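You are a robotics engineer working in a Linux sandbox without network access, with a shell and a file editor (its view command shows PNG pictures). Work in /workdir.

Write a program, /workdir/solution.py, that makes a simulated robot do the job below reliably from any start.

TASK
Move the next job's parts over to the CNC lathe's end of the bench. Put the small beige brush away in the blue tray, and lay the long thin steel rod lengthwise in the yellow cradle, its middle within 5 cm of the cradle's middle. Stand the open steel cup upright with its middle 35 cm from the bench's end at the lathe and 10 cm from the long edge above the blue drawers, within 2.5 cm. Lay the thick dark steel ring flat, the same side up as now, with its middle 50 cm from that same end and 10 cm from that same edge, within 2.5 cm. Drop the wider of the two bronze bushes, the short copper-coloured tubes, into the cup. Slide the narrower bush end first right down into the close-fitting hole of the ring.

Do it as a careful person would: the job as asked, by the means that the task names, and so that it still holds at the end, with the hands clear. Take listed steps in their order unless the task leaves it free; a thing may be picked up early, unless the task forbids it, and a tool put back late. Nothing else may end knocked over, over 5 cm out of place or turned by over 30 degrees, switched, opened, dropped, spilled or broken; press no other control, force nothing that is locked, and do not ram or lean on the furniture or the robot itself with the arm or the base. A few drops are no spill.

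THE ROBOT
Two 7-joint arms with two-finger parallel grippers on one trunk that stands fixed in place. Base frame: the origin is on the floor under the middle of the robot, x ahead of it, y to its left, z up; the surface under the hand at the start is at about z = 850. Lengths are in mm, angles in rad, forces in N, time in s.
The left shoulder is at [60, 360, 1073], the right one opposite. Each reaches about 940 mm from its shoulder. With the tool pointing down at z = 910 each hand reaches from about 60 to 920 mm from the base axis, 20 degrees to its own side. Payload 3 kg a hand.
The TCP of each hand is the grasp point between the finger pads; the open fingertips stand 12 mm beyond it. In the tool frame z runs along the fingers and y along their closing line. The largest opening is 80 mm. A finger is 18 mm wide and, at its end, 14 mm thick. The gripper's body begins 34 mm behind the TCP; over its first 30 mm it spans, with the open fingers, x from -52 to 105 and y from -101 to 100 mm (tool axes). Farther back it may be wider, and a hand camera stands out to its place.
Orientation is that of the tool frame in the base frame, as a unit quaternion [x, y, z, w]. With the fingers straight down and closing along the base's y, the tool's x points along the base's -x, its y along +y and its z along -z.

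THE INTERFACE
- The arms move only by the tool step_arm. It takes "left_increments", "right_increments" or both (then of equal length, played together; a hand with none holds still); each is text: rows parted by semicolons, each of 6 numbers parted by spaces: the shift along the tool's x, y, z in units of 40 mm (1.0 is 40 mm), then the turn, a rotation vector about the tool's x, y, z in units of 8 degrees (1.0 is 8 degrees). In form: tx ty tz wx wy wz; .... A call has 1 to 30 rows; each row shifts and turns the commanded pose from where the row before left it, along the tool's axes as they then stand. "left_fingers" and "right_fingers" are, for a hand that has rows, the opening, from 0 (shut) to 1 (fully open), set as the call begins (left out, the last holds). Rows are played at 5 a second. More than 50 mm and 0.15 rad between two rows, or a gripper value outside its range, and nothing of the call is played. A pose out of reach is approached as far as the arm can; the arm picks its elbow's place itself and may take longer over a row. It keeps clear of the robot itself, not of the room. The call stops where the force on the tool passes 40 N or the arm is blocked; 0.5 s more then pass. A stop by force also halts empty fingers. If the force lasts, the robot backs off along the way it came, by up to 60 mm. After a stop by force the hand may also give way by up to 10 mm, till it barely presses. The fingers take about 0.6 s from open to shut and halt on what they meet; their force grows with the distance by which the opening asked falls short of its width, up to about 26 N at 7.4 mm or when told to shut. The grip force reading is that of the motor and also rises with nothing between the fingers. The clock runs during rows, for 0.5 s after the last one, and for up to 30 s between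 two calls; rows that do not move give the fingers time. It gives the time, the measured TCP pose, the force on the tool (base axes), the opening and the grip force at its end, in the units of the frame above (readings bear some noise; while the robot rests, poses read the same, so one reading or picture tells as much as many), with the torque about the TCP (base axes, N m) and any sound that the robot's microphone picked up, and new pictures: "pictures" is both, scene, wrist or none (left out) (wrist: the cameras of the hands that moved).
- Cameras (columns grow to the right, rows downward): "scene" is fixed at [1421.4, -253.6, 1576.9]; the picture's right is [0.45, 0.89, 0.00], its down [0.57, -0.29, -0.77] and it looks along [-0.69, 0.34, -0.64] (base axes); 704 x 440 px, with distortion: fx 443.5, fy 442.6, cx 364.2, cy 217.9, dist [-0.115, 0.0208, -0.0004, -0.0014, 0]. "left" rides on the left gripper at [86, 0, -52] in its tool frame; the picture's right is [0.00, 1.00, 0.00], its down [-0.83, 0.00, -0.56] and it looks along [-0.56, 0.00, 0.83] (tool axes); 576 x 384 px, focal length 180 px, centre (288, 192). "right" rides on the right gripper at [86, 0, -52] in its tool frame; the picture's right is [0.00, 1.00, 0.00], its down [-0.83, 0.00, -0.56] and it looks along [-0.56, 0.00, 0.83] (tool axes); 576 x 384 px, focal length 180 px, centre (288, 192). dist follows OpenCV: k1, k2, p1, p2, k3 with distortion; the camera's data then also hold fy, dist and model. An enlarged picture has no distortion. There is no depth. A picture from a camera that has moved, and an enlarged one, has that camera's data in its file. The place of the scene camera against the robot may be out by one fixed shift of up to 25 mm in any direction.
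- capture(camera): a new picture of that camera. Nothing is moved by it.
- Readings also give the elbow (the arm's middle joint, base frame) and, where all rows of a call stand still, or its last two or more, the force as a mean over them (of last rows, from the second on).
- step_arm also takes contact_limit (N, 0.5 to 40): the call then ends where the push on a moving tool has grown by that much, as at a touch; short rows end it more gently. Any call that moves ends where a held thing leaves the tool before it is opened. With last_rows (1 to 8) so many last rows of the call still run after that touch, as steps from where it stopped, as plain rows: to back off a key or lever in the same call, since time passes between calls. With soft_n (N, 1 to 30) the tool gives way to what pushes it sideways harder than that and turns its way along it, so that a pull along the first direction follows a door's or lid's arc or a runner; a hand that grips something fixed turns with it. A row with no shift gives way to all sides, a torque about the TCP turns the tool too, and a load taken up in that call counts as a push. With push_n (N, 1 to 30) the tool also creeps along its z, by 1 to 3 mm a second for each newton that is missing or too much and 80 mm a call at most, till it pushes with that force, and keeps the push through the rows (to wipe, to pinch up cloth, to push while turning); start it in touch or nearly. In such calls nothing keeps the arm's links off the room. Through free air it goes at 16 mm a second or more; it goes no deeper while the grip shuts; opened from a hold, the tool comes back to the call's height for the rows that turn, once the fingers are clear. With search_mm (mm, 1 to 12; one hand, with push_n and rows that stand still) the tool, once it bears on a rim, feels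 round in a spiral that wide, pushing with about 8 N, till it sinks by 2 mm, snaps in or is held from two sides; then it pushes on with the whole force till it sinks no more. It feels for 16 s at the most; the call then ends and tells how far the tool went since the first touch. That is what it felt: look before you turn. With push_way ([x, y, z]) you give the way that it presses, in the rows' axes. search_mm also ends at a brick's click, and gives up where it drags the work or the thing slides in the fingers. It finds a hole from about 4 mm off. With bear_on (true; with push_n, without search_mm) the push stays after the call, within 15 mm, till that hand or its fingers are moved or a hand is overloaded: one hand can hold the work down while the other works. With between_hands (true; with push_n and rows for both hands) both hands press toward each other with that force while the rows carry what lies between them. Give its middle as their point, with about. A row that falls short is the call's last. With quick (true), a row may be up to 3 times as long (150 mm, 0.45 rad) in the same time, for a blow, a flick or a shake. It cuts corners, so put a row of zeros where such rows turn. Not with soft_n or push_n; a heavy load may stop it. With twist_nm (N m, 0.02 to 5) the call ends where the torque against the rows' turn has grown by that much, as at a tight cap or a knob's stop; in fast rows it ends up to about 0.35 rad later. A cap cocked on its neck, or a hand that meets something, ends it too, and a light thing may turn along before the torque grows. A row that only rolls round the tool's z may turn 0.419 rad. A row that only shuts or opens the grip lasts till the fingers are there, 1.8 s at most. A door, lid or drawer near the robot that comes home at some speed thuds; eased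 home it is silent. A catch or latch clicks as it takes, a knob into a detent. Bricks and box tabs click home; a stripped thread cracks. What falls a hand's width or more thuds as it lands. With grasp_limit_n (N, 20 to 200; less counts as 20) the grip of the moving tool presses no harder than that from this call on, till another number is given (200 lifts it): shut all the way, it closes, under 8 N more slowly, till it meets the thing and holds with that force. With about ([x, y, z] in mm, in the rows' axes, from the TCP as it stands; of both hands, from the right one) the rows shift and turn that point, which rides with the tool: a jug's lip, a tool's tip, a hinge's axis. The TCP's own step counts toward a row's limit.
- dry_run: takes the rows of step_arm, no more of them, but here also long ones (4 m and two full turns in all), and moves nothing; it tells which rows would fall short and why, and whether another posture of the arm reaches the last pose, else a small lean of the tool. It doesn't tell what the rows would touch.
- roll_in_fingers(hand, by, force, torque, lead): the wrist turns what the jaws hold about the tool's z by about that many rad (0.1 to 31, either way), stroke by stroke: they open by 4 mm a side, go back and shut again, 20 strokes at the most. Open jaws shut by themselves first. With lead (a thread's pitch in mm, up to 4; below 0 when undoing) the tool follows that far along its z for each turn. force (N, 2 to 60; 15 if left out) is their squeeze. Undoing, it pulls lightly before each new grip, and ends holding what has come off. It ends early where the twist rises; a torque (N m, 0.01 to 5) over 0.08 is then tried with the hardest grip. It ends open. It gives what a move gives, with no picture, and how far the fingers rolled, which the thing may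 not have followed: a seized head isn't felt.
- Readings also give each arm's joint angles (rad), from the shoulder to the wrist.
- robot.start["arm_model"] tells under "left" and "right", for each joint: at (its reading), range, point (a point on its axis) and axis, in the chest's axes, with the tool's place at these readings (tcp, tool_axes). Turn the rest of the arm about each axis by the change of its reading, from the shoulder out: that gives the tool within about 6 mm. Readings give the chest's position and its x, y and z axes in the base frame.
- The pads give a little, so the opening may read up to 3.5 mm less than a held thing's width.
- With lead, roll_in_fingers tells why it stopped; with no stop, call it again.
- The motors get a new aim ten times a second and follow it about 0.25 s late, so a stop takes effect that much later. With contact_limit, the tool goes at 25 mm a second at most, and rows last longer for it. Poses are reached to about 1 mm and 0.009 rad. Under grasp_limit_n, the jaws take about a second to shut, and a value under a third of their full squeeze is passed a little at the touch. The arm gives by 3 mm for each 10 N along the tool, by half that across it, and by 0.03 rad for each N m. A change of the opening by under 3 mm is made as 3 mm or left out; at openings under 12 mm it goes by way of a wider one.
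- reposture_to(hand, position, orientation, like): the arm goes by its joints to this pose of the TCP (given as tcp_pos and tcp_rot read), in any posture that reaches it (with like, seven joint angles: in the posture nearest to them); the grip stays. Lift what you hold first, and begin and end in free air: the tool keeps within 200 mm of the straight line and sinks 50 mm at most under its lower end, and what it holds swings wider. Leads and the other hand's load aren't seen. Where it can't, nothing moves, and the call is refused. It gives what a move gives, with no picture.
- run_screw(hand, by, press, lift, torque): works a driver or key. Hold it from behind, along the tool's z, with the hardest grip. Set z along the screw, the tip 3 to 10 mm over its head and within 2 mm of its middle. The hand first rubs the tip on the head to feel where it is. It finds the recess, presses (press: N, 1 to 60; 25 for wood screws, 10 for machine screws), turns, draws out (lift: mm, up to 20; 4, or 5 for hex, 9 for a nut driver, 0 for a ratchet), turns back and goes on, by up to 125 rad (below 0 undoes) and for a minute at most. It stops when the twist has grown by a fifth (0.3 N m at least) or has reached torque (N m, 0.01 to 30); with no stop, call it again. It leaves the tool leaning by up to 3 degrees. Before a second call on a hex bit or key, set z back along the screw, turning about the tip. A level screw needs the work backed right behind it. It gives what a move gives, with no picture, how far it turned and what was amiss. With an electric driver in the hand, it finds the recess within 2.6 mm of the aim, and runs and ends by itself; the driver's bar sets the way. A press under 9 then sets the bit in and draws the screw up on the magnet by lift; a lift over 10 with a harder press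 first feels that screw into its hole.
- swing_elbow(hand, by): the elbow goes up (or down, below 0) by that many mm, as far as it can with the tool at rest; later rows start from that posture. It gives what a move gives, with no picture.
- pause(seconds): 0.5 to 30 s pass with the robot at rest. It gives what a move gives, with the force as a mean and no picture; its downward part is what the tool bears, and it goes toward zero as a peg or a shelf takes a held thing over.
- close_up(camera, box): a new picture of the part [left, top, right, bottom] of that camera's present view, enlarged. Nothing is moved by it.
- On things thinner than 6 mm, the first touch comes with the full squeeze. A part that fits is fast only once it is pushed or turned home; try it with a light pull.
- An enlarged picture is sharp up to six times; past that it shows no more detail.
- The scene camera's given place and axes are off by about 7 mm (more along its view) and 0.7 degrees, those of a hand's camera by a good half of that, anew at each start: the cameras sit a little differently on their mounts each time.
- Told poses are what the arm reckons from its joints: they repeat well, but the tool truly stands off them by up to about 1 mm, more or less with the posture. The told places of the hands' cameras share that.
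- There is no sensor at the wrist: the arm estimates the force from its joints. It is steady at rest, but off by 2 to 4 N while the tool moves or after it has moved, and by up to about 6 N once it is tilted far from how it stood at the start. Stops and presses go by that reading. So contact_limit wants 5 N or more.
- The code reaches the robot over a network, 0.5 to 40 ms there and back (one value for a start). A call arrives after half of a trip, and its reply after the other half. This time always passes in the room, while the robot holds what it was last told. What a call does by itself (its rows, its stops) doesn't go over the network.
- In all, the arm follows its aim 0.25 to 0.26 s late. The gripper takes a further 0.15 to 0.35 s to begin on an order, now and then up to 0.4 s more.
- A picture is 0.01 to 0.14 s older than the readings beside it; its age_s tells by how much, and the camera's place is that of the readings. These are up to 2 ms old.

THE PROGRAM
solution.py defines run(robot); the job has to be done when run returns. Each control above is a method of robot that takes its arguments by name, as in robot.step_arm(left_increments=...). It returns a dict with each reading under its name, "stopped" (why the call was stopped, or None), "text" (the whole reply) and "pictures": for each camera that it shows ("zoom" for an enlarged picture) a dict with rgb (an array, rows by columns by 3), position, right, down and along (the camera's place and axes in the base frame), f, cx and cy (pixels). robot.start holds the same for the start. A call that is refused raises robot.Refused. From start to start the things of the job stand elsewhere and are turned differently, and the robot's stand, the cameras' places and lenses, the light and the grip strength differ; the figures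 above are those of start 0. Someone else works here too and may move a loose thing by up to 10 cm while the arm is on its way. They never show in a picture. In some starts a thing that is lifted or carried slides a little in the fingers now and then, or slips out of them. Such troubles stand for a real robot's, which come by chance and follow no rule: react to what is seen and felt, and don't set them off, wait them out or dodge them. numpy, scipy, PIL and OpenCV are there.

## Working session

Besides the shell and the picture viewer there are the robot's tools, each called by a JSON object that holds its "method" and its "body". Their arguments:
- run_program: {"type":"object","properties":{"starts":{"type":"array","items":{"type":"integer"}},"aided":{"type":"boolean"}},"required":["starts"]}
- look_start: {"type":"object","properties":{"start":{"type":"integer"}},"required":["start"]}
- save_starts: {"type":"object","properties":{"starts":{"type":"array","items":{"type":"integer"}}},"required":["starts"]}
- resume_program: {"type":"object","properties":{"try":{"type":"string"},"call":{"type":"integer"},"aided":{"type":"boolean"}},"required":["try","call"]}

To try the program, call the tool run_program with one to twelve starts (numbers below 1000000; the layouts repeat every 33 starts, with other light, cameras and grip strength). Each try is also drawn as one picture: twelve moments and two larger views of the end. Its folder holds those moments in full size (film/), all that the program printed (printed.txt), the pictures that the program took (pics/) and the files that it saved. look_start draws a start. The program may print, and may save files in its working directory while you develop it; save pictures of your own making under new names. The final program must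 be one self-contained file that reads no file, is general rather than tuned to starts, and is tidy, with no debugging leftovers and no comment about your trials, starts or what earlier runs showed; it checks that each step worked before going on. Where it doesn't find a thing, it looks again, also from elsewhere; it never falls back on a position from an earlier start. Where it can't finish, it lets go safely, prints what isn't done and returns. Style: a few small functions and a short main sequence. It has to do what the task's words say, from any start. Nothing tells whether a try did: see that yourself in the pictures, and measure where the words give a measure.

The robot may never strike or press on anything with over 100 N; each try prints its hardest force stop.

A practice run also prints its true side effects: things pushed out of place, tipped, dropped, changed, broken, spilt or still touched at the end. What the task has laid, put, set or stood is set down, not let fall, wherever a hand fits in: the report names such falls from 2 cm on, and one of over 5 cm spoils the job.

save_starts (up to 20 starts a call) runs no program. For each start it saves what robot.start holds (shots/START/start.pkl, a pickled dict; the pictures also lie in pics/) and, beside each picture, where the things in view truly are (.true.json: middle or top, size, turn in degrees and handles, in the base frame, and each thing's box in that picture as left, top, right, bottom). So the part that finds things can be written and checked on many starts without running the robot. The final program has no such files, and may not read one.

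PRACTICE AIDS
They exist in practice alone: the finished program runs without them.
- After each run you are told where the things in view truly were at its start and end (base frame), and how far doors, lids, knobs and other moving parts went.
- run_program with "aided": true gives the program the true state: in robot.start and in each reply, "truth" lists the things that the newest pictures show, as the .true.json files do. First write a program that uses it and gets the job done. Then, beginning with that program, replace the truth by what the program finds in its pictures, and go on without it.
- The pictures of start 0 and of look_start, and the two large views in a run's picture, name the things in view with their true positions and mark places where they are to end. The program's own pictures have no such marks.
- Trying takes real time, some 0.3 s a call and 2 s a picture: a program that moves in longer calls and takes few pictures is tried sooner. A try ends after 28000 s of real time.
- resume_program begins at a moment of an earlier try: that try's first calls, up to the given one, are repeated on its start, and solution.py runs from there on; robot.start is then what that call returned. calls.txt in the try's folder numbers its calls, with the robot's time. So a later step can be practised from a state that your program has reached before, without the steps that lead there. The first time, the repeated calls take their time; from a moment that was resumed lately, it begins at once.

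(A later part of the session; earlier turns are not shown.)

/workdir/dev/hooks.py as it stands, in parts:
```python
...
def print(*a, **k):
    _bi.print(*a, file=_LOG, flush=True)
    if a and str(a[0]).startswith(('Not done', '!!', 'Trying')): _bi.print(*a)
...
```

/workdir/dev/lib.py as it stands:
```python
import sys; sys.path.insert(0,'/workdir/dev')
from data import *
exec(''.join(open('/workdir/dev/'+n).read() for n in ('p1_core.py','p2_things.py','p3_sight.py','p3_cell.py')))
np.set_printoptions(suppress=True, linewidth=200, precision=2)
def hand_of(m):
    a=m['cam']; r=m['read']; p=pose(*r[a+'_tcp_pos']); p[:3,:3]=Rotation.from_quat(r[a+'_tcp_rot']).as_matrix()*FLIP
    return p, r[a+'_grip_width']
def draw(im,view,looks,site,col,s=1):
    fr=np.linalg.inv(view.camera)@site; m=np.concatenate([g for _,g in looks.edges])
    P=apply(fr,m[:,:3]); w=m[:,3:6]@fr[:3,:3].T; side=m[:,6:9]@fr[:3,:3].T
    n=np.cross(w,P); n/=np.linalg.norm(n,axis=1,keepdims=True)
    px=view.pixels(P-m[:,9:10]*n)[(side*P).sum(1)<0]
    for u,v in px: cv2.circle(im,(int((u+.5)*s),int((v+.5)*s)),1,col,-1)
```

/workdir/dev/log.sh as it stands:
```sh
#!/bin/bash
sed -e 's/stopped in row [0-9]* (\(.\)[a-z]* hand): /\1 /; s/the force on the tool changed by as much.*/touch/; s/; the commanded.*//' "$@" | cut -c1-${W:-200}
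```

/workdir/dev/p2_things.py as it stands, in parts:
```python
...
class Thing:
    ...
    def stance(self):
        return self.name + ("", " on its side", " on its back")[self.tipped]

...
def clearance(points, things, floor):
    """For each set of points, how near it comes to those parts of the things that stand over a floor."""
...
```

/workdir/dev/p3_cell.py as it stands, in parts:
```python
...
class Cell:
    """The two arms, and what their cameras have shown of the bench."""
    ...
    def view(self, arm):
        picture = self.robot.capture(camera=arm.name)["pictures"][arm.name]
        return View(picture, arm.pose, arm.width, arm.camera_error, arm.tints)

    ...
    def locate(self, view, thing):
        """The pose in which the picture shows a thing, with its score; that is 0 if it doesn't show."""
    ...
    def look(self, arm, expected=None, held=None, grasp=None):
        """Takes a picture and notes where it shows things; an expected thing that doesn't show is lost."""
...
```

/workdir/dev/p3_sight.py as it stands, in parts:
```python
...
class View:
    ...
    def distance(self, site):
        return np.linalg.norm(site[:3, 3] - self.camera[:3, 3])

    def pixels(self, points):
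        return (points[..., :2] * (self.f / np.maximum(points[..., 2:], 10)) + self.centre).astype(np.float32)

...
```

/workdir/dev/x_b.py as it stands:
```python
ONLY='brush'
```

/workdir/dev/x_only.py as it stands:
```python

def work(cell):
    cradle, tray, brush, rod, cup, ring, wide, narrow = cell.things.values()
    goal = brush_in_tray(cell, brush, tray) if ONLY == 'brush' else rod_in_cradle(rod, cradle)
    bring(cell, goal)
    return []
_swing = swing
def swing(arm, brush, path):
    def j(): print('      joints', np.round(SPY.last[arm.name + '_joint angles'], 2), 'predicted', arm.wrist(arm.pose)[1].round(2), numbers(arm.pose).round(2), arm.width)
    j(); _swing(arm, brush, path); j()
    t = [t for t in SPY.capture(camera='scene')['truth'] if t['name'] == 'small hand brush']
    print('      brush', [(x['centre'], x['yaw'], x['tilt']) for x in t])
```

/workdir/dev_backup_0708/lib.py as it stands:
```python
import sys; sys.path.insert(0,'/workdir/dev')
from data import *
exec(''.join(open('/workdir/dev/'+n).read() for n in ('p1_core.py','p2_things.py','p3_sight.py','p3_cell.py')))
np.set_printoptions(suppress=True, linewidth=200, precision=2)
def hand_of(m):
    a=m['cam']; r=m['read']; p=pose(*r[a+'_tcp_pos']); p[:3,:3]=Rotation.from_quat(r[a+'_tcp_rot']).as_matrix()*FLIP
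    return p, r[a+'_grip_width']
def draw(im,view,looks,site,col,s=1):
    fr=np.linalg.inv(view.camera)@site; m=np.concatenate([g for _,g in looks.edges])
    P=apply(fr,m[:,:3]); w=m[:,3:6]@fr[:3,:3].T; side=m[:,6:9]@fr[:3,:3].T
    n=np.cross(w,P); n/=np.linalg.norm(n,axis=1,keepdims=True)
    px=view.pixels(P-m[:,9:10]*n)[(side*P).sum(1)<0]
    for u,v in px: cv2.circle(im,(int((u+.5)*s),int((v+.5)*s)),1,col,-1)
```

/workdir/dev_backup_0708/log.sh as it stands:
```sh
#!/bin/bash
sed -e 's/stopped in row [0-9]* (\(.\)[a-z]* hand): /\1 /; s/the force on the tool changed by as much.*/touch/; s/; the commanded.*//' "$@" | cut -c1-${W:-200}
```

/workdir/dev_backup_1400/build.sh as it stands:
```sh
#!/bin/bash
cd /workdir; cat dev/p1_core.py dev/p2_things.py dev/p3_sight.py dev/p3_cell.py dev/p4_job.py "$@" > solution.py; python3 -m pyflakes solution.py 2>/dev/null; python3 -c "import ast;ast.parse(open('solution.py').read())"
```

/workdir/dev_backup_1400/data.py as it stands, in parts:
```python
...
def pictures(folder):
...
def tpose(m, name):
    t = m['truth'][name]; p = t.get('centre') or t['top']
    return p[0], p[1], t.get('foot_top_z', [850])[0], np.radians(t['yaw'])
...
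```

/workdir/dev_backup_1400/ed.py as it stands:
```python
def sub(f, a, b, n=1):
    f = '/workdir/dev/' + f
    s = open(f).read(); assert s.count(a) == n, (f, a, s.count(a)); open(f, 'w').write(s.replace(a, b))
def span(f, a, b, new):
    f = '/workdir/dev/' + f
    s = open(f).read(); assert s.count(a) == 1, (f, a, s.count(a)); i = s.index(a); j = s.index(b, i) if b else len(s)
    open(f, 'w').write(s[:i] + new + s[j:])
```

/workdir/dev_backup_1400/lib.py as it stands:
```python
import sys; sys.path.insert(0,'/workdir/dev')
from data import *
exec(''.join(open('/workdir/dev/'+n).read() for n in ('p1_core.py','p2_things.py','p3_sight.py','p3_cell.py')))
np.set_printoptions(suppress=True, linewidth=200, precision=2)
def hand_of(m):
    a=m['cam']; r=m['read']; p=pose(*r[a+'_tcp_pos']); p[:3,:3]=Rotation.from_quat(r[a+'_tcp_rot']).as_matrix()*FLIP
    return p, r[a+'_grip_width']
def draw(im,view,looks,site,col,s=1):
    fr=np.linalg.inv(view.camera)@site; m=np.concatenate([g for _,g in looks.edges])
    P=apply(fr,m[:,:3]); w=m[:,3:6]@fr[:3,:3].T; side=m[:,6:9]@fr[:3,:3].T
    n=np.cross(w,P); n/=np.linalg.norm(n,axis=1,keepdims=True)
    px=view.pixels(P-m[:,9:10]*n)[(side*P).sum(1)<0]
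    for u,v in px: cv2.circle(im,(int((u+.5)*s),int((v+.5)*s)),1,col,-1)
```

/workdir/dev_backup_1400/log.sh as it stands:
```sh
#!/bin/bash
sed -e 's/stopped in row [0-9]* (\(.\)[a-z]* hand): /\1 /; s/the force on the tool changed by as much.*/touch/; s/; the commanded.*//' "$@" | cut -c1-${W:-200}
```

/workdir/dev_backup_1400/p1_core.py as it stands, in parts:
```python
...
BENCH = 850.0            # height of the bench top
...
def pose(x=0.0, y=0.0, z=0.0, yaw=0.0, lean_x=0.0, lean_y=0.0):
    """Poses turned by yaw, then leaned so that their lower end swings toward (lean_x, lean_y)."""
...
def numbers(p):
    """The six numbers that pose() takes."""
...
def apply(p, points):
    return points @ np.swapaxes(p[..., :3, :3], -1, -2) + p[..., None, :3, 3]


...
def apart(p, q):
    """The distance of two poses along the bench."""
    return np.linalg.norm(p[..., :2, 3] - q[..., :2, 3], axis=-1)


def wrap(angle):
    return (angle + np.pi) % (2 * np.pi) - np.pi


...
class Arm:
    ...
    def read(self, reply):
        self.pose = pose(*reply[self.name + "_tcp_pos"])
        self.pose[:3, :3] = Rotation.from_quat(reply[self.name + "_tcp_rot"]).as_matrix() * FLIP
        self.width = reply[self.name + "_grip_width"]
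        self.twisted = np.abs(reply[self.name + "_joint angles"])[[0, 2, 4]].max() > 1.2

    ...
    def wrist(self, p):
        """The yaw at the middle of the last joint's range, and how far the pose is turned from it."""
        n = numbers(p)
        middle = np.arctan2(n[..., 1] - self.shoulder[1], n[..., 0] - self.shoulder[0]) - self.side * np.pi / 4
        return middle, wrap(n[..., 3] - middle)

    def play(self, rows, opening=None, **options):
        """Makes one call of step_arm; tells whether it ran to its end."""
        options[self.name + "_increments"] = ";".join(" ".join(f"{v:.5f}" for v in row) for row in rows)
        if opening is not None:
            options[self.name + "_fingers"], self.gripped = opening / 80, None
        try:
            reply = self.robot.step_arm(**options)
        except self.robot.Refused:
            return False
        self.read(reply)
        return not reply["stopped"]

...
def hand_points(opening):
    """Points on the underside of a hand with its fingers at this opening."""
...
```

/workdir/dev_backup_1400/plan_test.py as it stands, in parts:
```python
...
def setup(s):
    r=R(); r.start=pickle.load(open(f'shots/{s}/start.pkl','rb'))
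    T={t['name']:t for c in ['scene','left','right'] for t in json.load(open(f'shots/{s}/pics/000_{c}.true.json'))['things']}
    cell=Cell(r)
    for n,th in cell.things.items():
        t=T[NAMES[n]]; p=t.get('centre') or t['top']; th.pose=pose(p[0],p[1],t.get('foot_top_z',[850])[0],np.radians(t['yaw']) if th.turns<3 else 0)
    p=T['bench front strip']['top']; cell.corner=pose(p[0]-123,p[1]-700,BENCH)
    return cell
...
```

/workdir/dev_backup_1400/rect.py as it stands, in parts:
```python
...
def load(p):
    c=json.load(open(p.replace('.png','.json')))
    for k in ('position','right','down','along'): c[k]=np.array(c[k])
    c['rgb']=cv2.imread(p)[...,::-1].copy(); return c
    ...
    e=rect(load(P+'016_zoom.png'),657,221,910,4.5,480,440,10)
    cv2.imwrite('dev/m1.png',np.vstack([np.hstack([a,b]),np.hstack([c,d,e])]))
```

```bash
cd /workdir; W=260 dev/log.sh runs/032_start181/log.txt
```

```text
corner [ 518.3   -651.766    0.007] (522.0, -650.0)
    [6] look l 
    [8] look l 
    [10] look l 
    [12] look l 
    [16] look r 
    [18] look r 
    [20] look r 
corner [ 521.659 -652.111    0.004] (522.0, -650.0)
brush right relay None [754.72 -48.17 875.5    1.08  -0.    -0.  ] [-26.    0.   25.5   0.   -0.   -0. ]
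    [24] look r BRUS 10.77 [-1.7  1.3  0.   3.1] tilt 90
    [26] look r BRUS 10.73 [-2.1  1.1  0.  -3.1] tilt 90
    [33] look r HELD [  7.8   0.2 -13.9] tilt 90 w 33.0
      [35] stop [573.6, 41.7, 891.0] [-0.9, 0.8, 1.4] 33.0 r touch
      [36] stop [573.5, 41.6, 891.0] [0.0, 0.7, 1.0] 33.0 r touch
    [40] look r BRUS 10.79 [-1.6  0.8  0.   3.1] tilt 90
brush left direct turn_over [616.15  85.77 869.47   0.8   -0.55  -0.56] [28.47  0.   19.47  0.   -0.79 -0.  ]
    [44] look l BRUS 10.73 [1.5 1.3 0.  3.1] tilt 90
    [46] look l BRUS 10.73 [1.8 1.4 0.  3.1] tilt 90
      [51] stop [623.9, 93.9, 895.8] [-0.9, -1.7, 3.3] 20.1 l the held thing left the tool
Trying again, as the brush was lost on the way.
    [54] look l BRUS 20.85 [ 1.3 -0.   0.   0. ] tilt 180
brush left direct turn_over [619.32 136.16 869.47   0.17  -0.77  -0.14] [28.47  0.   19.47  0.   -0.79 -0.  ]
    [56] look l BRUS 20.71 [ 0.7 -0.2  0.  -0. ] tilt 180
    [58] look l BRUS 20.83 [ 1.3 -0.1  0.  -0. ] tilt 180
    [64] look l HELD [-1.8 -0.4 -1.1] tilt 180 w 35.4
      joints [0.04 0.5  0.2  1.94 0.74 1.11 0.8 ] predicted 2.25 [586.   124.6  884.     1.04  -0.4   -0.68] 35.4
      [67] stop [583.3, 120.1, 928.2] [0.6, 0.2, 0.9] 35.4 l touch
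      [68] stop [583.3, 119.9, 928.1] [0.8, 0.4, 0.1] 35.4 l touch
      joints [ 1.39  0.49 -0.82  2.08 -0.58  0.88  2.07] predicted 2.26 [583.3  119.8  928.1    1.04   0.4    0.68] 48.3
      brush [([584.0, 121.0, 897.0], -120.0, 90)]
      [71] joints left [ 1.43  0.38 -0.86  2.06 -0.62  0.98  2.03] [584. 121. 980.]
      joints [ 0.38  0.43 -0.18  1.92  0.86  1.25 -2.37] predicted -0.89 [586.2  124.6  926.    -2.1   -0.39  -0.67] 35.7
      [80] stop [583.9, 120.2, 871.9] [0.4, 0.0, 0.7] 35.7 l touch
      [81] stop [583.9, 120.2, 872.3] [1.6, -0.7, 1.6] 35.7 l touch
      joints [ 1.19  0.55 -0.61  2.06 -0.67  0.83 -0.95] predicted -0.88 [583.5  120.3  872.    -2.1    0.4    0.67] 47.6
      brush [([598.0, 144.0, 867.0], -120.0, 0)]
    [86] look l BRUS 0.76 [ 0.7 -0.1  0.   0. ]
brush left direct None [583.76 118.87 874.76   1.06   0.32   0.58] [-28.15   0.    24.76   0.     0.66  -0.  ]
    [90] look l BRUS 0.79 [ 1.4 -0.9  0.   0. ]
    [92] look l BRUS 0.71 [ 1.5 -0.9  0.   0. ]
    [99] look l TRAY 0.8 [0.1 0.1 0.  0. ] | HELD [-12.9   0.7  -8.3] tilt 0 w 35.0
    [101] look l TRAY 0.72 [0.  0.1 0.  0. ] | HELD [-12.5   1.6  -8.1] tilt 1 w 35.0
      [103] stop [921.7, 162.8, 892.6] [1.6, -0.5, 0.3] 35.0 l touch
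      [104] stop [921.6, 162.9, 892.7] [1.6, -0.2, 0.3] 35.0 l touch
    [108] look l BRUS 0.57 [ 1.5 -0.1  0.  -3.1]
END {'brush': ([941.0, 150.0, 871.0], 146.0, 0), 'tray': ([956.0, 160.0, 854.0], -133.0, None), 'rod': ([557.0, 296.0, 858.0], 70.0, 0), 'cup': ([576.0, -65.0, 880.0], -129.0, 0), 'strip': ([645.0, 50.0, 850.0], -90.0, None), 'ring': ([745.0, 95.0, 862.0], 35.
real 481 cpu 28
```

View /workdir/runs/032_start181/film.png

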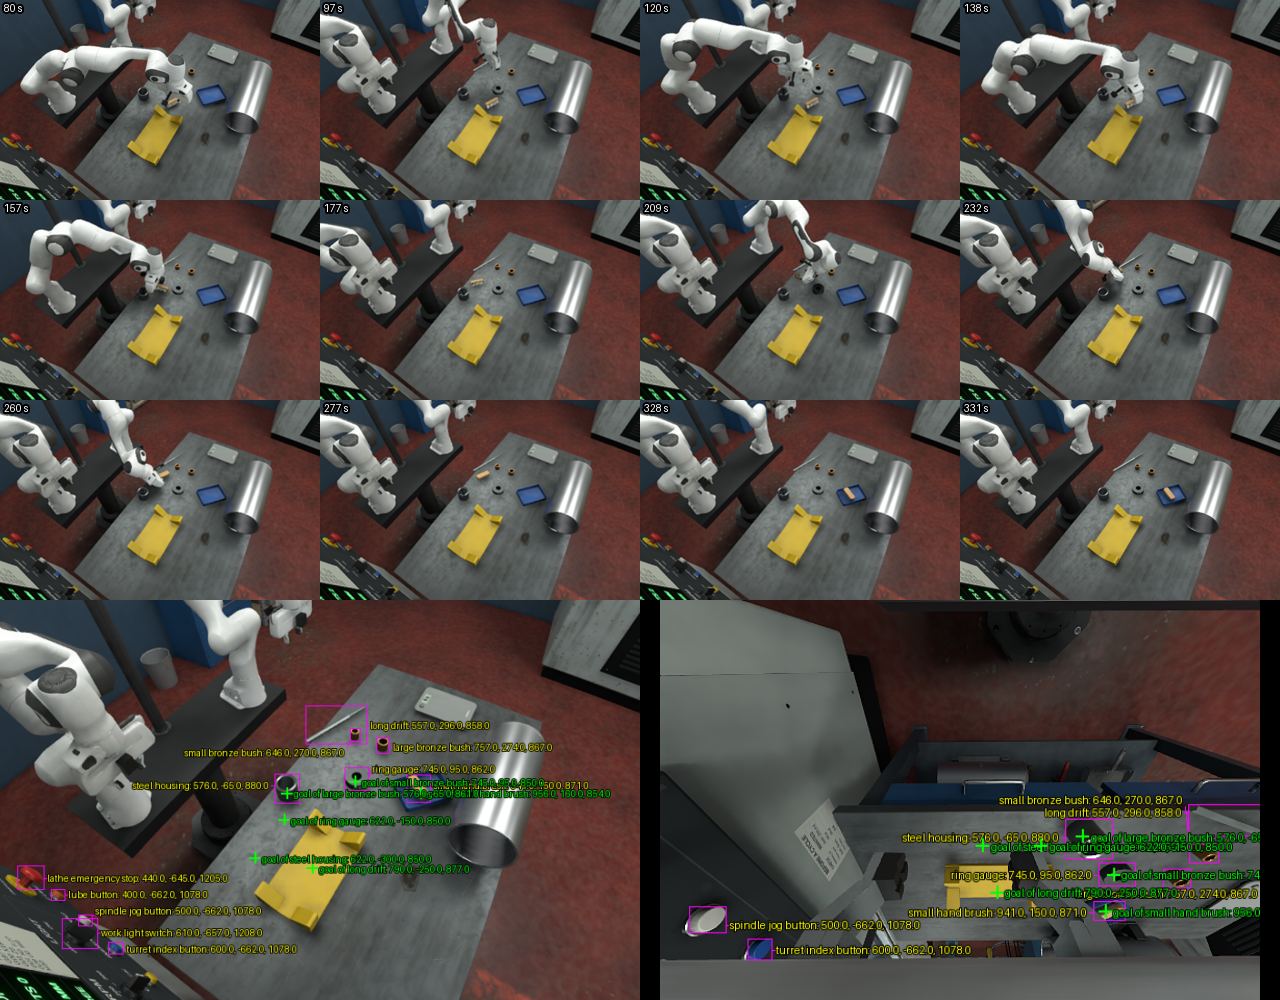

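```bash
cd /workdir; cat > /tmp/e.py <<'EOF'
import sys; sys.path.insert(0,'/workdir/dev')
from ed import *
span('p1_core.py','''        n = numbers(p)
        middle =''','''    def play(''','''        x, y, _, yaw, lean_x, lean_y = np.moveaxis(numbers(p), -1, 0)
        out = np.arctan2(y - self.shoulder[1], x - self.shoulder[0])
        middle = out - self.side * np.pi / 4 - 0.8 * (lean_y * np.cos(out) - lean_x * np.sin(out))
        return middle, wrap(yaw - middle)

''')
sub('x_only.py',"arm.wrist(arm.pose)[1].round(2)","(arm.wrist(arm.pose)[1] - arm.side * np.pi / 4).round(2)")
EOF
python3 /tmp/e.py; dev/build.sh dev/hooks.py dev/x_b.py dev/x_only.py; python3 - <<'EOF'
import pickle
s=pickle.load(open('/workdir/shots/0/start.pkl','rb'))
for a in ('left','right'): print(a,[j['range'] for j in s['arm_model'][a]['joints']] if 'joints' in s['arm_model'][a] else s['arm_model'][a]['range'])
EOF
```

```text
left [[-2.86234, 2.86234], [-1.72788, 1.72788], [-2.86234, 2.86234], [0.10472, 3.03687], [-2.86234, 2.86234], [-0.57596, 3.12414], [-3.64774, 2.07694]]
right [[-2.86234, 2.86234], [-1.72788, 1.72788], [-2.86234, 2.86234], [0.10472, 3.03687], [-2.86234, 2.86234], [-0.57596, 3.12414], [-3.64774, 2.07694]]
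```

{"method": "resume_program", "body": {"try": "027_start183", "call": 63, "aided": true}}

```text
start 183: the program ran to its end; ended at 394 s after 110 calls; force stops 0; side effects: none; picture: runs/033_start183/film.png
truly, at the start (base frame, mm): small hand brush middle [840.0, -200.0, 877.0], turned 0.0 degrees; bush tray top [916.0, 279.0, 854.0], turned 99.0 degrees; long drift middle [733.0, 261.0, 858.0], turned 88.0 degrees; yellow cradle seat top [840.0, -200.0, 877.0], turned -90.0 degrees; steel housing middle [632.0, -58.0, 880.0], turned 160.0 degrees; bench front strip top [695.0, 100.0, 850.0], turned -90.0 degrees; ring gauge middle [794.0, 4.0, 862.0], turned 179.0 degrees; large bronze bush middle [658.0, 276.0, 867.0], turned -104.0 degrees; small bronze bush middle [613.0, 352.0, 867.0], turned 162.0 degrees; ring gauge bore top [794.0, 4.0, 850.0], turned 179.0 degrees; yellow cradle middle [840.0, -200.0, 881.0], turned -90.0 degrees; work light switch middle [660.0, -607.0, 1208.0], turned to 30.0 degrees (shut -30.0, open 30.0); turret index button middle [650.0, -612.0, 1078.0], slid to -0.0 (shut 0.0, open 4.0); right bench drawer middle [747.0, -217.0, 734.0], slid to 0.0 (shut 0.0, open 400.0); chuck button middle [750.0, -612.0, 1078.0], slid to -0.0 (shut 0.0, open 4.0); lathe emergency stop middle [490.0, -595.0, 1205.0], slid to 0.0 (shut 0.0, open 7.0)
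truly, at the end (base frame, mm): small hand brush middle [919.0, 278.0, 871.0], turned 3.0 degrees; bush tray top [916.0, 279.0, 854.0], turned 99.0 degrees; long drift middle [733.0, 261.0, 858.0], turned 88.0 degrees; yellow cradle seat top [840.0, -200.0, 877.0], turned -90.0 degrees; steel housing middle [632.0, -58.0, 880.0], turned 160.0 degrees; bench front strip top [695.0, 100.0, 850.0], turned -90.0 degrees; ring gauge middle [794.0, 4.0, 862.0], turned 179.0 degrees; large bronze bush middle [658.0, 276.0, 867.0], turned -104.0 degrees; small bronze bush middle [613.0, 352.0, 867.0], turned 162.0 degrees; ring gauge bore top [794.0, 4.0, 850.0], turned 179.0 degrees; lube button middle [450.0, -612.0, 1078.0], slid to -0.0 (shut 0.0, open 4.0); lathe emergency stop middle [490.0, -595.0, 1205.0], slid to 0.0 (shut 0.0, open 7.0); spindle jog button middle [550.0, -612.0, 1078.0], slid to -0.0 (shut 0.0, open 4.0); main switch middle [490.0, -609.0, 1408.0], turned to 45.0 degrees (shut -45.0, open 45.0); turret index button middle [650.0, -612.0, 1078.0], slid to -0.0 (shut 0.0, open 4.0); work light switch middle [660.0, -607.0, 1208.0], turned to 30.0 degrees (shut -30.0, open 30.0)
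truly, parts that move: work light switch turns from -30 (shut) to 30 (open) degrees: 30 at the start, 30 to 30 on the way, 30 at the end; turret index button slides from 0 (shut) to 4 (open) mm: -0 at the start, -0 to -0 on the way, -0 at the end; right bench drawer slides from 0 (shut) to 400 (open) mm: 0 at the start, 0 to 0 on the way, 0 at the end; chuck button slides from 0 (shut) to 4 (open) mm: -0 at the start, -0 to -0 on the way, -0 at the end; lathe emergency stop slides from 0 (shut) to 7 (open) mm: 0 at the start, 0 to 0 on the way, 0 at the end; spindle jog button slides from 0 (shut) to 4 (open) mm: -0 at the start, -0 to -0 on the way, -0 at the end; lube button slides from 0 (shut) to 4 (open) mm: -0 at the start, -0 to -0 on the way, -0 at the end; main switch turns from -45 (shut) to 45 (open) degrees: 45 at the start, 45 to 45 on the way, 45 at the end
Trying again, as the hand does not get down to the brush.
Trying again, as the brush was lost on the way.
```

{"method": "resume_program", "body": {"try": "027_start178", "call": 36, "aided": true}}

```text
start 178: the program ran to its end; ended at 473 s after 200 calls; force stops 0; side effects: swarf brush tipped; picture: runs/034_start178/film.png
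truly, at the start (base frame, mm): small hand brush middle [790.0, -250.0, 877.0], turned 0.0 degrees; bush tray top [899.0, 81.0, 854.0], turned 9.0 degrees; long drift middle [634.0, 449.0, 858.0], turned 70.0 degrees; yellow cradle seat top [790.0, -250.0, 877.0], turned -90.0 degrees; steel housing middle [572.0, 27.0, 880.0], turned 5.0 degrees; bench front strip top [645.0, 50.0, 850.0], turned -90.0 degrees; ring gauge middle [562.0, -92.0, 862.0], turned 17.0 degrees; large bronze bush middle [679.0, -2.0, 867.0], turned 134.0 degrees; small bronze bush middle [543.0, 97.0, 867.0], turned 89.0 degrees; ring gauge bore top [562.0, -92.0, 850.0], turned 17.0 degrees; yellow cradle middle [790.0, -250.0, 881.0], turned -90.0 degrees; work light switch middle [610.0, -657.0, 1208.0], turned to 30.0 degrees (shut -30.0, open 30.0); turret index button middle [600.0, -662.0, 1078.0], slid to -0.0 (shut 0.0, open 4.0); chuck button middle [700.0, -662.0, 1078.0], slid to -0.0 (shut 0.0, open 4.0); speed dial middle [750.0, -657.0, 1208.0], turned to 0.0 degrees (shut -50.0, open 50.0); right bench drawer middle [697.0, -267.0, 734.0], slid to 0.0 (shut 0.0, open 400.0)
truly, at the end (base frame, mm): small hand brush middle [671.0, 100.0, 867.0], turned -135.0 degrees; bush tray top [899.0, 81.0, 854.0], turned 9.0 degrees; long drift middle [634.0, 449.0, 858.0], turned 70.0 degrees; yellow cradle seat top [790.0, -250.0, 877.0], turned -90.0 degrees; steel housing middle [572.0, 27.0, 880.0], turned 5.0 degrees; bench front strip top [645.0, 50.0, 850.0], turned -90.0 degrees; ring gauge middle [562.0, -92.0, 862.0], turned 17.0 degrees; large bronze bush middle [679.0, -2.0, 867.0], turned 134.0 degrees; small bronze bush middle [543.0, 97.0, 867.0], turned 89.0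 degrees; ring gauge bore top [562.0, -92.0, 850.0], turned 17.0 degrees; lathe emergency stop middle [440.0, -645.0, 1205.0], slid to 0.0 (shut 0.0, open 7.0); lube button middle [400.0, -662.0, 1078.0], slid to -0.0 (shut 0.0, open 4.0); spindle jog button middle [500.0, -662.0, 1078.0], slid to -0.0 (shut 0.0, open 4.0); turret index button middle [600.0, -662.0, 1078.0], slid to -0.0 (shut 0.0, open 4.0); work light switch middle [610.0, -657.0, 1208.0], turned to 30.0 degrees (shut -30.0, open 30.0)
truly, parts that move: work light switch turns from -30 (shut) to 30 (open) degrees: 30 at the start, 30 to 30 on the way, 30 at the end; turret index button slides from 0 (shut) to 4 (open) mm: -0 at the start, -0 to -0 on the way, -0 at the end; chuck button slides from 0 (shut) to 4 (open) mm: -0 at the start, -0 to -0 on the way, -0 at the end; speed dial turns from -50 (shut) to 50 (open) degrees: 0 at the start, 0 to 0 on the way, 0 at the end; right bench drawer slides from 0 (shut) to 400 (open) mm: 0 at the start, 0 to 0 on the way, 0 at the end; cycle stop button slides from 0 (shut) to 4 (open) mm: -0 at the start, -0 to -0 on the way, -0 at the end; spindle jog button slides from 0 (shut) to 4 (open) mm: -0 at the start, -0 to -0 on the way, -0 at the end; lathe emergency stop slides from 0 (shut) to 7 (open) mm: 0 at the start, 0 to 0 on the way, 0 at the end
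Trying again, as there is no room to right the brush.
Trying again, as there is no room to right the brush.
Trying again, as there is no room to right the brush.
Trying again, as there is no room to right the brush.
Trying again, as there is no room to right the brush.
Trying again, as there is no room to right the brush.
Trying again, as there is no room to right the brush.
Trying again, as there is no room to right the brush.
Not done: the brush does not get to its place
```

```bash
cd /workdir; W=220 dev/log.sh runs/033_start183/log.txt | sed -n 9,80p; W=220 dev/log.sh runs/034_start178/log.txt | sed -n 9,50p
```

```text
corner [ 569.109 -596.887   -0.003] (572.0, -600.0)
brush left direct None [672.27 126.75 875.03  -2.06  -0.25  -0.46] [-1.75  0.   25.03  0.    0.52 -0.  ]
    [28] look l BRUS 10.76 [2.  0.4 0.  3.1] tilt 90
brush left direct turn_over [687.47 155.85 869.47   1.06  -0.38  -0.69] [28.47  0.   19.47  0.   -0.79 -0.  ]
    [31] look l BRUS 10.75 [ 1.6 -0.2  0.   3.1] tilt 90
    [33] look l BRUS 10.77 [ 1.   0.1  0.  -3.1] tilt 90
      [35] stop [687.4, 155.1, 877.7] [0.0, 1.5, -0.6] 56.1 l touch
      [36] stop [687.5, 155.3, 877.5] [-0.2, 0.1, 2.1] 56.1 l touch
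Trying again, as the hand does not get down to the brush.
    [39] look l BRUS 10.75 [ 1.7  0.1  0.  -3.1] tilt 90
brush left direct turn_over [660.3  105.45 869.47  -2.06   0.37   0.69] [28.47  0.   19.47  0.   -0.79 -0.  ]
    [42] look l BRUS 10.73 [-1.3  0.2  0.  -3.1] tilt 90
    [44] look l BRUS 10.73 [-1.8 -0.1  0.  -3.1] tilt 90
    [50] look l HELD [-1.8  0.1 -1.2] tilt 90 w 33.5
      [51] joints left [ 0.59  0.42 -0.21  2.02 -2.59  0.08 -0.39] [612. 107. 885.]
    [52] look l HELD [-1.9  0.2 -1. ] tilt 89 w 33.5
      joints [ 0.59  0.42 -0.21  2.02 -2.59  0.08 -0.39] predicted -2.85 [611.5  106.8  885.     2.89   0.76  -0.19] 33.5
      [53] joints left [ 0.51  0.42 -0.13  2.03 -2.61  0.1  -0.4 ] [611. 108. 882.]
      [55] stop [616.2, 105.9, 928.1] [-0.9, 2.8, -0.8] 33.5 l touch
      [56] stop [616.2, 105.9, 928.1] [-1.2, 2.5, -0.9] 33.5 l touch
      joints [ 0.09  1.02  0.56  0.97 -0.25  2.02 -2.82] predicted -3.08 [616.2  105.9  928.2    2.87  -0.76   0.21] 47.7
      brush [([615.0, 107.0, 897.0], 75.0, 90)]
      joints [-0.3   0.49  0.6   1.98  0.69  0.89 -2.07] predicted -2.03 [615.4  108.9  925.9   -1.83  -0.2   -0.76] 35.6
      [66] stop [614.2, 104.0, 869.6] [-0.4, 1.9, 2.2] 35.6 l touch
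      [67] stop [613.2, 103.7, 869.6] [-0.5, 1.3, 1.3] 35.6 l touch
      joints [ 0.56  0.63  0.08  1.74 -0.82  1.26 -0.74] predicted -0.78 [613.2  103.6  869.5   -1.83   0.2    0.76] 48.4
      brush [([621.0, 131.0, 867.0], 75.0, 0)]
    [72] look l BRUS 0.8 [-1.1 -0.4  0.   3.1]
brush left direct None [617.41 116.04 875.25  -1.83   0.1    0.37] [14.31  0.   25.25  0.   -0.38 -0.  ]
    [74] look l BRUS 0.73 [-0.1 -0.3  0.   3.1]
    [76] look l BRUS 0.77 [ 0.5 -0.6  0.   3.1]
      [81] stop [660.4, 162.5, 906.3] [-0.4, 2.7, 0.7] 0.0 l the held thing left the tool
Trying again, as the brush was lost on the way.
    [84] look l BRUS 0.69 [ 0.3 -0.4  0.   3.1]
brush left direct None [651.8  142.95 875.25  -1.98   0.15   0.35] [14.31  0.   25.25  0.   -0.38 -0.  ]
    [86] look l BRUS 0.73 [ 0.2 -0.6  0.   3.1]
    [88] look l BRUS 0.79 [ 0.3 -0.5  0.   3.1]
    [96] look l TRAY 0.83 [-1.1 -1.3  0.   3.1] | HELD [-0.9 -0.2  0.1] tilt 0 w 35.6
      [98] stop [903.5, 277.1, 878.6] [-1.7, 0.2, 2.0] 35.6 l touch
    [103] look l BRUS 0.84 [ 0.8 -0.6  0.  -3.1]
END {'brush': ([919.0, 278.0, 871.0], 3.0, 0), 'tray': ([916.0, 279.0, 854.0], 99.0, None), 'rod': ([733.0, 261.0, 858.0], 88.0, 0), 'cup': ([632.0, -58.0, 880.0], 160.0, 0), 'strip': ([695.0, 100.0, 850.0], -90.0, None)
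real 504 cpu 30
corner [ 520.51  -646.116    0.002] (522.0, -650.0)
brush right relay None [ 637.17 -205.79  875.5     1.02   -0.     -0.  ] [ 0.   0.  25.5  0.  -0.  -0. ]
    [24] look r BRUS 20.83 [-0.4  0.9  0.   0. ] tilt 180
brush right direct turn_over [ 654.57 -201.54  869.47    1.19   -0.29   -0.73] [28.47  0.   19.47  0.   -0.79 -0.  ]
    [26] look r BRUS 20.78 [-1.4  0.6  0.  -0. ] tilt 180
    [28] look r BRUS 20.8 [-1.3  0.5  0.   0. ] tilt 180
Trying again, as there is no room to right the brush.
    [36] look r HELD [ 2.  -0.3 -0. ] tilt 178 w 35.2
      [38] stop [570.1, 180.6, 870.8] [-4.6, 3.1, 1.3] 35.2 r touch
      [39] stop [570.2, 180.7, 870.6] [-4.4, 3.5, 1.8] 35.2 r touch
    [43] look r BRUS 20.79 [0.2 0.8 0.  0. ] tilt 180
brush right direct turn_over [568.   180.59 869.47   2.36   0.56  -0.55] [28.47  0.   19.47  0.   -0.79 -0.  ]
    [45] look r BRUS 20.8 [0.4 1.5 0.  0. ] tilt 180
    [47] look r BRUS 20.76 [0.5 0.4 0.  0. ] tilt 180
Trying again, as there is no room to right the brush.
    [53] look r HELD [-0.5  0.1 -0.3] tilt 180 w 35.2
      [55] stop [570.8, 180.3, 869.0] [-1.9, 4.8, -1.3] 35.2 r touch
      [56] stop [570.6, 180.4, 869.0] [-2.2, 4.9, -1.1] 35.2 r touch
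    [60] look r BRUS 20.73 [-0.3  1.7  0.   0. ] tilt 180
brush right direct turn_over [569.37 178.17 869.47   2.38   0.57  -0.54] [28.47  0.   19.47  0.   -0.79 -0.  ]
    [62] look r BRUS 20.79 [-0.3  1.   0.   0. ] tilt 180
    [64] look r BRUS 20.77 [-0.1  0.8  0.   0. ] tilt 180
Trying again, as there is no room to right the brush.
    [70] look r HELD [-0.4 -0.9 -0.6] tilt 179 w 35.2
      [72] stop [570.2, 179.8, 869.6] [-3.9, 4.9, 1.6] 35.2 r touch
      [73] stop [570.9, 180.6, 869.6] [-3.1, 4.8, 1.8] 35.2 r touch
    [77] look r BRUS 20.79 [0.9 0.6 0.  0. ] tilt 180
brush right direct turn_over [569.66 179.15 869.47   2.37   0.56  -0.55] [28.47  0.   19.47  0.   -0.79 -0.  ]
    [79] look r BRUS 20.68 [-0.9  1.9  0.   0. ] tilt 180
    [81] look r BRUS 20.78 [0.9 1.  0.  0. ] tilt 180
Trying again, as there is no room to right the brush.
    [87] look r HELD [-1.2 -0.6 -0.7] tilt 180 w 35.2
      [89] stop [570.5, 180.1, 869.8] [-3.5, 3.9, -0.5] 35.2 r touch
      [90] stop [570.6, 180.7, 869.5] [-3.7, 4.2, -2.2] 35.2 r touch
    [94] look r BRUS 20.8 [0.8 1.  0.  0. ] tilt 180
brush right direct turn_over [570.09 179.4  869.47   2.38   0.57  -0.54] [28.47  0.   19.47  0.   -0.79 -0.  ]
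    [96] look r BRUS 20.75 [ 1.4  1.1  0.  -0. ] tilt 180
    [98] look r BRUS 20.75 [1.1 1.1 0.  0. ] tilt 180
Trying again, as there is no room to right the brush.
    [104] look r HELD [-1.2 -0.1 -0.1] tilt 179 w 35.2
      [106] stop [570.7, 180.2, 869.5] [-2.0, 4.7, 0.3] 35.2 r touch
      [107] stop [570.7, 180.7, 869.5] [-2.1, 4.4, 0.3] 35.2 r touch
```

```bash
cd /workdir; export OMP_NUM_THREADS=1 OPENBLAS_NUM_THREADS=1; cat > /tmp/t.py <<'EOF'
import sys; sys.argv=sys.argv[:1]
exec(open('dev/plan_test.py').read().split("if __name__")[0])
cell=setup(18); th=cell.things
th['rod'].pose=pose(733,261,850,np.radians(88)); th['wide bush'].pose=pose(658,276,850)
hand=pose(687.4,155.1,869.5,1.06,-0.38,-0.69)
P=apply(hand[None],hand_points(56))
for n in ('rod','wide bush'): print(n, clearance(P,[th[n]],850))
print(P[0][np.argsort(P[0][:,2])[:40]].round(0)[-22:])
for s in (0,1,2,3):
    T={t['name']:t for c in ['scene','left','right'] for t in json.load(open(f'shots/{s}/pics/000_{c}.true.json'))['things']}
    p=np.array(T['bench front strip']['top'])-[123,700,850]
    print([(k,(np.array(v.get('centre') or v.get('top'))-p).tolist(),v.get('size')) for k,v in T.items() if not any(w in k for w in ('button','switch','dial','stop','drawer','bush','ring','cradle','drift','brush','housing','strip'))])
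EOF
python3 /tmp/t.py; ls runs/033_start183/pics | head -30
```

```text
rod [0.]
wide bush [31.15053456]
[[705. 128. 868.]
 [711. 125. 868.]
 [717. 122. 868.]
 [654. 192. 871.]
 [736. 146. 872.]
 [701. 215. 872.]
 [716. 207. 872.]
 [731. 199. 872.]
 [653. 200. 878.]
 [744. 150. 878.]
 [618. 238. 879.]
 [627. 233. 879.]
 [635. 228. 879.]
 [644. 223. 879.]
 [653. 218. 879.]
 [662. 213. 879.]
 [671. 208. 879.]
 [679. 203. 879.]
 [688. 198. 879.]
 [697. 193. 879.]
 [706. 188. 879.]
 [715. 184. 879.]]
[]
[]
[]
[]
085_left.json
085_left.png
090_right.json
090_right.png
095_left.json
095_left.png
097_left.json
097_left.png
100_left.json
100_left.png
102_left.json
102_left.png
107_right.json
107_right.png
110_right.json
110_right.png
112_right.json
112_right.png
114_right.json
114_right.png
119_left.json
119_left.png
123_left.json
123_left.png
125_left.json
125_left.png
132_left.json
132_left.png
136_left.json
136_left.png
```

```bash
cd /workdir; export OMP_NUM_THREADS=1 OPENBLAS_NUM_THREADS=1; cat dev/replay.py; cat dev/data.py; sed -n 1,9p runs/033_start183/log.txt
```

```text
import sys; sys.path.insert(0,'dev')
from lib import *
from multiprocessing import Pool
import time
cv2.setNumThreads(1)
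class Fake:
    start=pickle.load(open('shots/0/start.pkl','rb'))
skip=eval(sys.argv[1])
def one(d):
    r=Fake(); cell=Cell(r); out=d[-2:]+'\n'; E=[]; t0=time.time()
    for k,(f,c,m) in enumerate(pictures(d)):
        if c['f']>200 or k in skip: continue
        arm=cell.left if m['cam']=='left' else cell.right
        arm.pose,arm.width=hand_of(m); r.capture=lambda camera:{'pictures':{camera:c}}
        seen=cell.look(arm)
        for th in seen:
            e=numbers(np.linalg.inv(pose(*tpose(m,th.name)))@th.pose)
            if np.linalg.norm(e[:3])>14 or (th.turns<3 and abs(wrap(e[3]*th.turns))>.15): out+='  %d %s %s %s\n'%(k,th.name,e[:4].round(1),cell.scores[th.name])
        tgt={6:'brush',11:'cup',12:'ring',14:'narrow bush',16:'rod'}.get(k)
        if tgt:
            th=cell.things[tgt]; e=(np.linalg.inv(arm.pose)@th.pose)[:2,3]-(np.linalg.inv(arm.pose)@pose(*tpose(m,tgt)))[:2,3] if th.pose is not None else None
            E.append('%s %s %s'%(tgt[:4],e.round(1),cell.scores.get(tgt)))
        if k==10: out+='  missing %s\n'%[n for n,t in cell.things.items() if t.pose is None] if any(t.pose is None for t in cell.things.values()) else ''
    return out+'  '+' | '.join(E)+' t=%.0f'%(time.time()-t0)
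for o in Pool(2).imap(one,sorted(glob.glob('runs/008_start*'))): print(o)
import json, pickle, glob, os, cv2, numpy as np
from scipy.spatial.transform import Rotation
def pictures(folder):
    meta = pickle.load(open(folder + '/meta.pkl', 'rb'))
    files = [f for f in sorted(glob.glob(folder + '/pics/*.png'), key=lambda f: int(os.path.basename(f).split('_')[0])) if not os.path.basename(f).startswith('000_')]
    assert len(files) == len(meta), (folder, len(files), len(meta))
    for a, b in zip(meta[-2::-1], meta[:0:-1]):
        a['truth'] = {**b['truth'], **a['truth']}
    for f, m in zip(files, meta):
        if m['cam'] == 'scene': continue
        c = json.load(open(f[:-4] + '.json')); c['rgb'] = cv2.imread(f)[..., ::-1].copy()
        yield f, c, m
def tpose(m, name):
    t = m['truth'][name]; p = t.get('centre') or t['top']
    return p[0], p[1], t.get('foot_top_z', [850])[0], np.radians(t['yaw'])
def proj(c, P):
    q = (np.asarray(P, float) - c['position']) @ np.array([c['right'], c['down'], c['along']]).T
    return q[..., :2] / q[..., 2:] * c['f'] + [c['cx'], c['cy']]
corner [ 561.525 -590.208    0.   ] (572.0, -600.0)
    [8] look l brus 0.74 [ 5.2 12.   0.  -3.1] tilt 90
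    [10] look l brus None [ 5.2 12.   0.  -3.1] tilt 90
    [12] look l 
    [14] look l 
    [18] look r 
    [20] look r 
    [22] look r 
corner [ 569.109 -596.887   -0.003] (572.0, -600.0)
```

```bash
cd /workdir; export OMP_NUM_THREADS=1 OPENBLAS_NUM_THREADS=1; cat > dev/survey_test.py <<'EOF'
import sys; sys.path.insert(0,'dev')
from lib import *
import time
cv2.setNumThreads(1)
class Fake:
    start=pickle.load(open('shots/0/start.pkl','rb'))
_note=Cell.note
def note(self,arm,view,thing,site,score):
    self.log.append((thing.name,round(float(score),2),thing.tipped)); _note(self,arm,view,thing,site,score)
Cell.note=note
N=int(sys.argv[1])
for d in sys.argv[2:]:
    r=Fake(); cell=Cell(r); cell.log=[]; k=0
    for f,c,m in pictures(d):
        arm=cell.left if m['cam']=='left' else cell.right
        arm.pose,arm.width=hand_of(m); r.capture=lambda camera:{'pictures':{camera:c}}
        p=m['truth']['strip']['top']; cell.corner=pose(p[0]-123,p[1]-700,BENCH)
        if arm.pose[1,3]<-270 and arm.pose[2,3]>1020 and k<8: continue
        cell.look(arm); k+=1
        if k>=N: break
    print(d[-12:],'missing',[n for n,t in cell.things.items() if t.pose is None],'rod',[s for n,s,_ in cell.log if n=='rod'],'brush',[(s,t) for n,s,t in cell.log if n=='brush'],flush=True)
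EOF
time python3 dev/survey_test.py 7 runs/033_start183 runs/027_start1* runs/025_start1*
```

```text
Traceback (most recent call last):
  File "/workdir/dev/survey_test.py", line 14, in <module>
    for f,c,m in pictures(d):
                 ~~~~~~~~^^^
  File "/workdir/dev/data.py", line 6, in pictures
    assert len(files) == len(meta), (folder, len(files), len(meta))
           ^^^^^^^^^^^^^^^^^^^^^^^
AssertionError: ('runs/033_start183', 29, 28)

real	0m0.316s
user	0m0.282s
sys	0m0.032s
```

```bash
cd /workdir; export OMP_NUM_THREADS=1 OPENBLAS_NUM_THREADS=1; sed -i 's/^    assert len(files) == len(meta).*/    files = files[len(files) - len(meta):]/' dev/data.py; time python3 dev/survey_test.py 7 runs/033_start183 runs/027_start1* runs/025_start1*
```

```text
033_start183 missing ['rod'] rod [] brush [(0.74, 0), (0.45, 0), (0.41, 0), (0.42, 0)]
027_start173 missing [] rod [0.6, 0.57, 0.63, 0.43] brush [(0.83, 0), (0.79, 0)]
027_start175 missing [] rod [0.51, 0.52, 0.44] brush [(0.81, 0), (0.74, 0)]
027_start176 missing [] rod [0.6, 0.57, 0.53] brush [(0.82, 0), (0.8, 0)]
027_start177 missing [] rod [0.56, 0.54, 0.59] brush [(0.64, 2), (0.53, 2)]
027_start178 missing [] rod [0.68] brush [(0.84, 0), (0.78, 0)]
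027_start179 missing [] rod [0.68, 0.48] brush [(0.84, 0), (0.76, 0)]
027_start180 missing [] rod [0.48, 0.47, 0.43, 0.54] brush [(0.83, 0), (0.79, 0)]
027_start181 missing [] rod [0.6, 0.62] brush [(0.84, 0), (0.76, 0)]
027_start182 missing [] rod [0.61] brush [(0.84, 0), (0.8, 0)]
027_start183 missing [] rod [0.51] brush [(0.83, 0), (0.79, 0)]
027_start184 missing [] rod [0.6, 0.52] brush [(0.83, 0), (0.74, 0)]
025_start132 missing [] rod [0.55, 0.49, 0.52] brush [(0.85, 0), (0.81, 0)]
025_start165 missing [] rod [0.55, 0.46] brush [(0.84, 0), (0.82, 0)]
025_start166 missing [] rod [0.52] brush [(0.83, 0), (0.75, 0)]
025_start167 missing [] rod [0.6, 0.45, 0.4] brush [(0.84, 0), (0.79, 0)]
025_start168 missing ['tray'] rod [0.51, 0.43] brush [(0.84, 0), (0.75, 0)]
025_start169 missing [] rod [0.55, 0.51, 0.47] brush [(0.82, 0), (0.78, 0)]
025_start170 missing [] rod [0.6, 0.55, 0.52] brush [(0.83, 0), (0.77, 0)]
025_start171 missing [] rod [0.5] brush [(0.83, 0), (0.8, 0)]
025_start172 missing [] rod [0.5, 0.49, 0.59] brush [(0.84, 0), (0.8, 0)]
025_start174 missing [] rod [0.68, 0.49] brush [(0.84, 0), (0.8, 0)]
real	4m30.516s
user	4m16.490s
sys	0m7.230s
```

```bash
cd /workdir; export OMP_NUM_THREADS=1 OPENBLAS_NUM_THREADS=1; cat > dev/false_tip.py <<'EOF'
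import sys; sys.path.insert(0,'dev')
from lib import *
cv2.setNumThreads(1)
class Fake:
    start=pickle.load(open('shots/0/start.pkl','rb'))
STEP=int(sys.argv[1]); ims=[]
for d in sys.argv[2:]:
    r=Fake(); cell=Cell(r); b=cell.things['brush']
    for k,(f,c,m) in enumerate(pictures(d)):
        arm=cell.left if m['cam']=='left' else cell.right
        arm.pose,arm.width=hand_of(m); r.capture=lambda camera:{'pictures':{camera:c}}
        if k>22 and k%STEP or arm.width<39: continue
        p=m['truth']['strip']['top']; cell.corner=pose(p[0]-123,p[1]-700,BENCH)
        for n in ('cradle','tray'): cell.things[n].pose=pose(*tpose(m,n)[:2],BENCH,tpose(m,n)[3])
        v=cell.view(arm); T=pose(*tpose(m,'brush')); tilt=m['truth']['brush']['tilt']
        F=[cell.locate(v,replace(b,tipped=q)) for q in range(3)]
        true=0 if tilt<30 else 1 if tilt<130 else 2
        for q,(s,sc) in enumerate(F):
            if sc>0.56 and (q!=true or apart(s,T)>30):
                print(d[-12:],k,'true',true,'as',q,round(sc,2),'off',round(apart(s,T)),'true score',round(F[true][1],2),'dist',round(v.distance(s)),flush=True)
                if sc>0.6 and sc>F[true][1]:
                    im=c['rgb'][...,::-1].copy(); im=cv2.resize(im,None,fx=3,fy=3); draw(im,v,cell.looks[replace(b,tipped=q).stance()],s,(0,255,0),3)
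                    u=(v.pixels(apply(np.linalg.inv(v.camera),s[None,:3,3]))[0]*3).astype(int); im=np.pad(im,((150,150),(150,150),(0,0)))
                    ims.append(im[u[1]:u[1]+300,u[0]:u[0]+300])
ims=[i for i in ims if i.shape==(300,300,3)]
if ims:
    ims+= [ims[0]*0]*(-len(ims)%4); cv2.imwrite('dev/m1.png',np.vstack([np.hstack(ims[i:i+4]) for i in range(0,len(ims),4)]))
EOF
time timeout 560 python3 dev/false_tip.py 3 runs/027_start1{73,75,77,78,79,80,81,83,84} runs/033_start183
```

```text
027_start173 12 true 0 as 2 0.61 off 323 true score 0.74 dist 436
027_start175 19 true 0 as 2 0.58 off 49 true score 0.83 dist 395
027_start175 45 true 0 as 1 0.63 off 23 true score 0.79 dist 350
027_start177 5 true 0 as 2 0.64 off 586 true score 0 dist 486
027_start177 12 true 0 as 2 0.57 off 287 true score 0.78 dist 393
027_start177 13 true 0 as 2 0.6 off 324 true score 0.78 dist 432
027_start177 42 true 0 as 2 0.65 off 33 true score 0.64 dist 431
027_start177 48 true 0 as 2 0.72 off 30 true score 0.64 dist 484
027_start178 21 true 2 as 0 0.58 off 13 true score 0.8 dist 215
027_start178 36 true 2 as 2 0.74 off 257 true score 0.74 dist 399
027_start178 78 true 2 as 0 0.57 off 14 true score 0.79 dist 223
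027_start178 81 true 2 as 2 0.73 off 260 true score 0.73 dist 407
027_start178 84 true 2 as 0 0.7 off 3 true score 0.76 dist 216
027_start178 108 true 2 as 0 0.71 off 3 true score 0.71 dist 212
027_start179 14 true 0 as 2 0.65 off 185 true score 0.65 dist 231
027_start180 30 true 0 as 2 0.74 off 37 true score 0.62 dist 494
027_start180 54 true 0 as 1 0.58 off 14 true score 0.58 dist 288
027_start181 6 true 0 as 2 0.56 off 541 true score 0.84 dist 496
027_start181 11 true 1 as 2 0.65 off 309 true score 0.76 dist 462
027_start181 13 true 1 as 0 0.69 off 11 true score 0.76 dist 378
027_start181 17 true 1 as 2 0.6 off 315 true score 0.78 dist 464
027_start181 19 true 1 as 2 0.62 off 314 true score 0.78 dist 463
027_start181 21 true 1 as 2 0.63 off 316 true score 0.77 dist 464
027_start181 27 true 1 as 2 0.62 off 316 true score 0.78 dist 464
027_start181 39 true 1 as 0 0.65 off 27 true score 0.84 dist 286
027_start183 5 true 0 as 2 0.57 off 505 true score 0 dist 407
027_start183 14 true 0 as 2 0.6 off 205 true score 0.69 dist 313
027_start183 15 true 0 as 2 0.61 off 281 true score 0.75 dist 386
027_start183 17 true 1 as 2 0.57 off 262 true score 0.64 dist 384
027_start183 36 true 1 as 2 0.57 off 260 true score 0.79 dist 366
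027_start183 75 true 1 as 0 0.71 off 18 true score 0.81 dist 307
027_start184 12 true 0 as 2 0.58 off 155 true score 0.84 dist 304
027_start184 16 true 0 as 1 0.64 off 14 true score 0.82 dist 190
027_start184 27 true 0 as 2 0.71 off 47 true score 0.59 dist 493
027_start184 36 true 0 as 2 0.62 off 327 true score 0 dist 283
027_start184 39 true 0 as 2 0.66 off 58 true score 0.71 dist 491
033_start183 1 true 1 as 0 0.74 off 13 true score 0.8 dist 423
033_start183 1 true 1 as 2 0.59 off 5 true score 0.8 dist 435
033_start183 5 true 1 as 2 0.57 off 142 true score 0.78 dist 405
real	3m42.193s
user	3m33.339s
sys	0m4.065s
```

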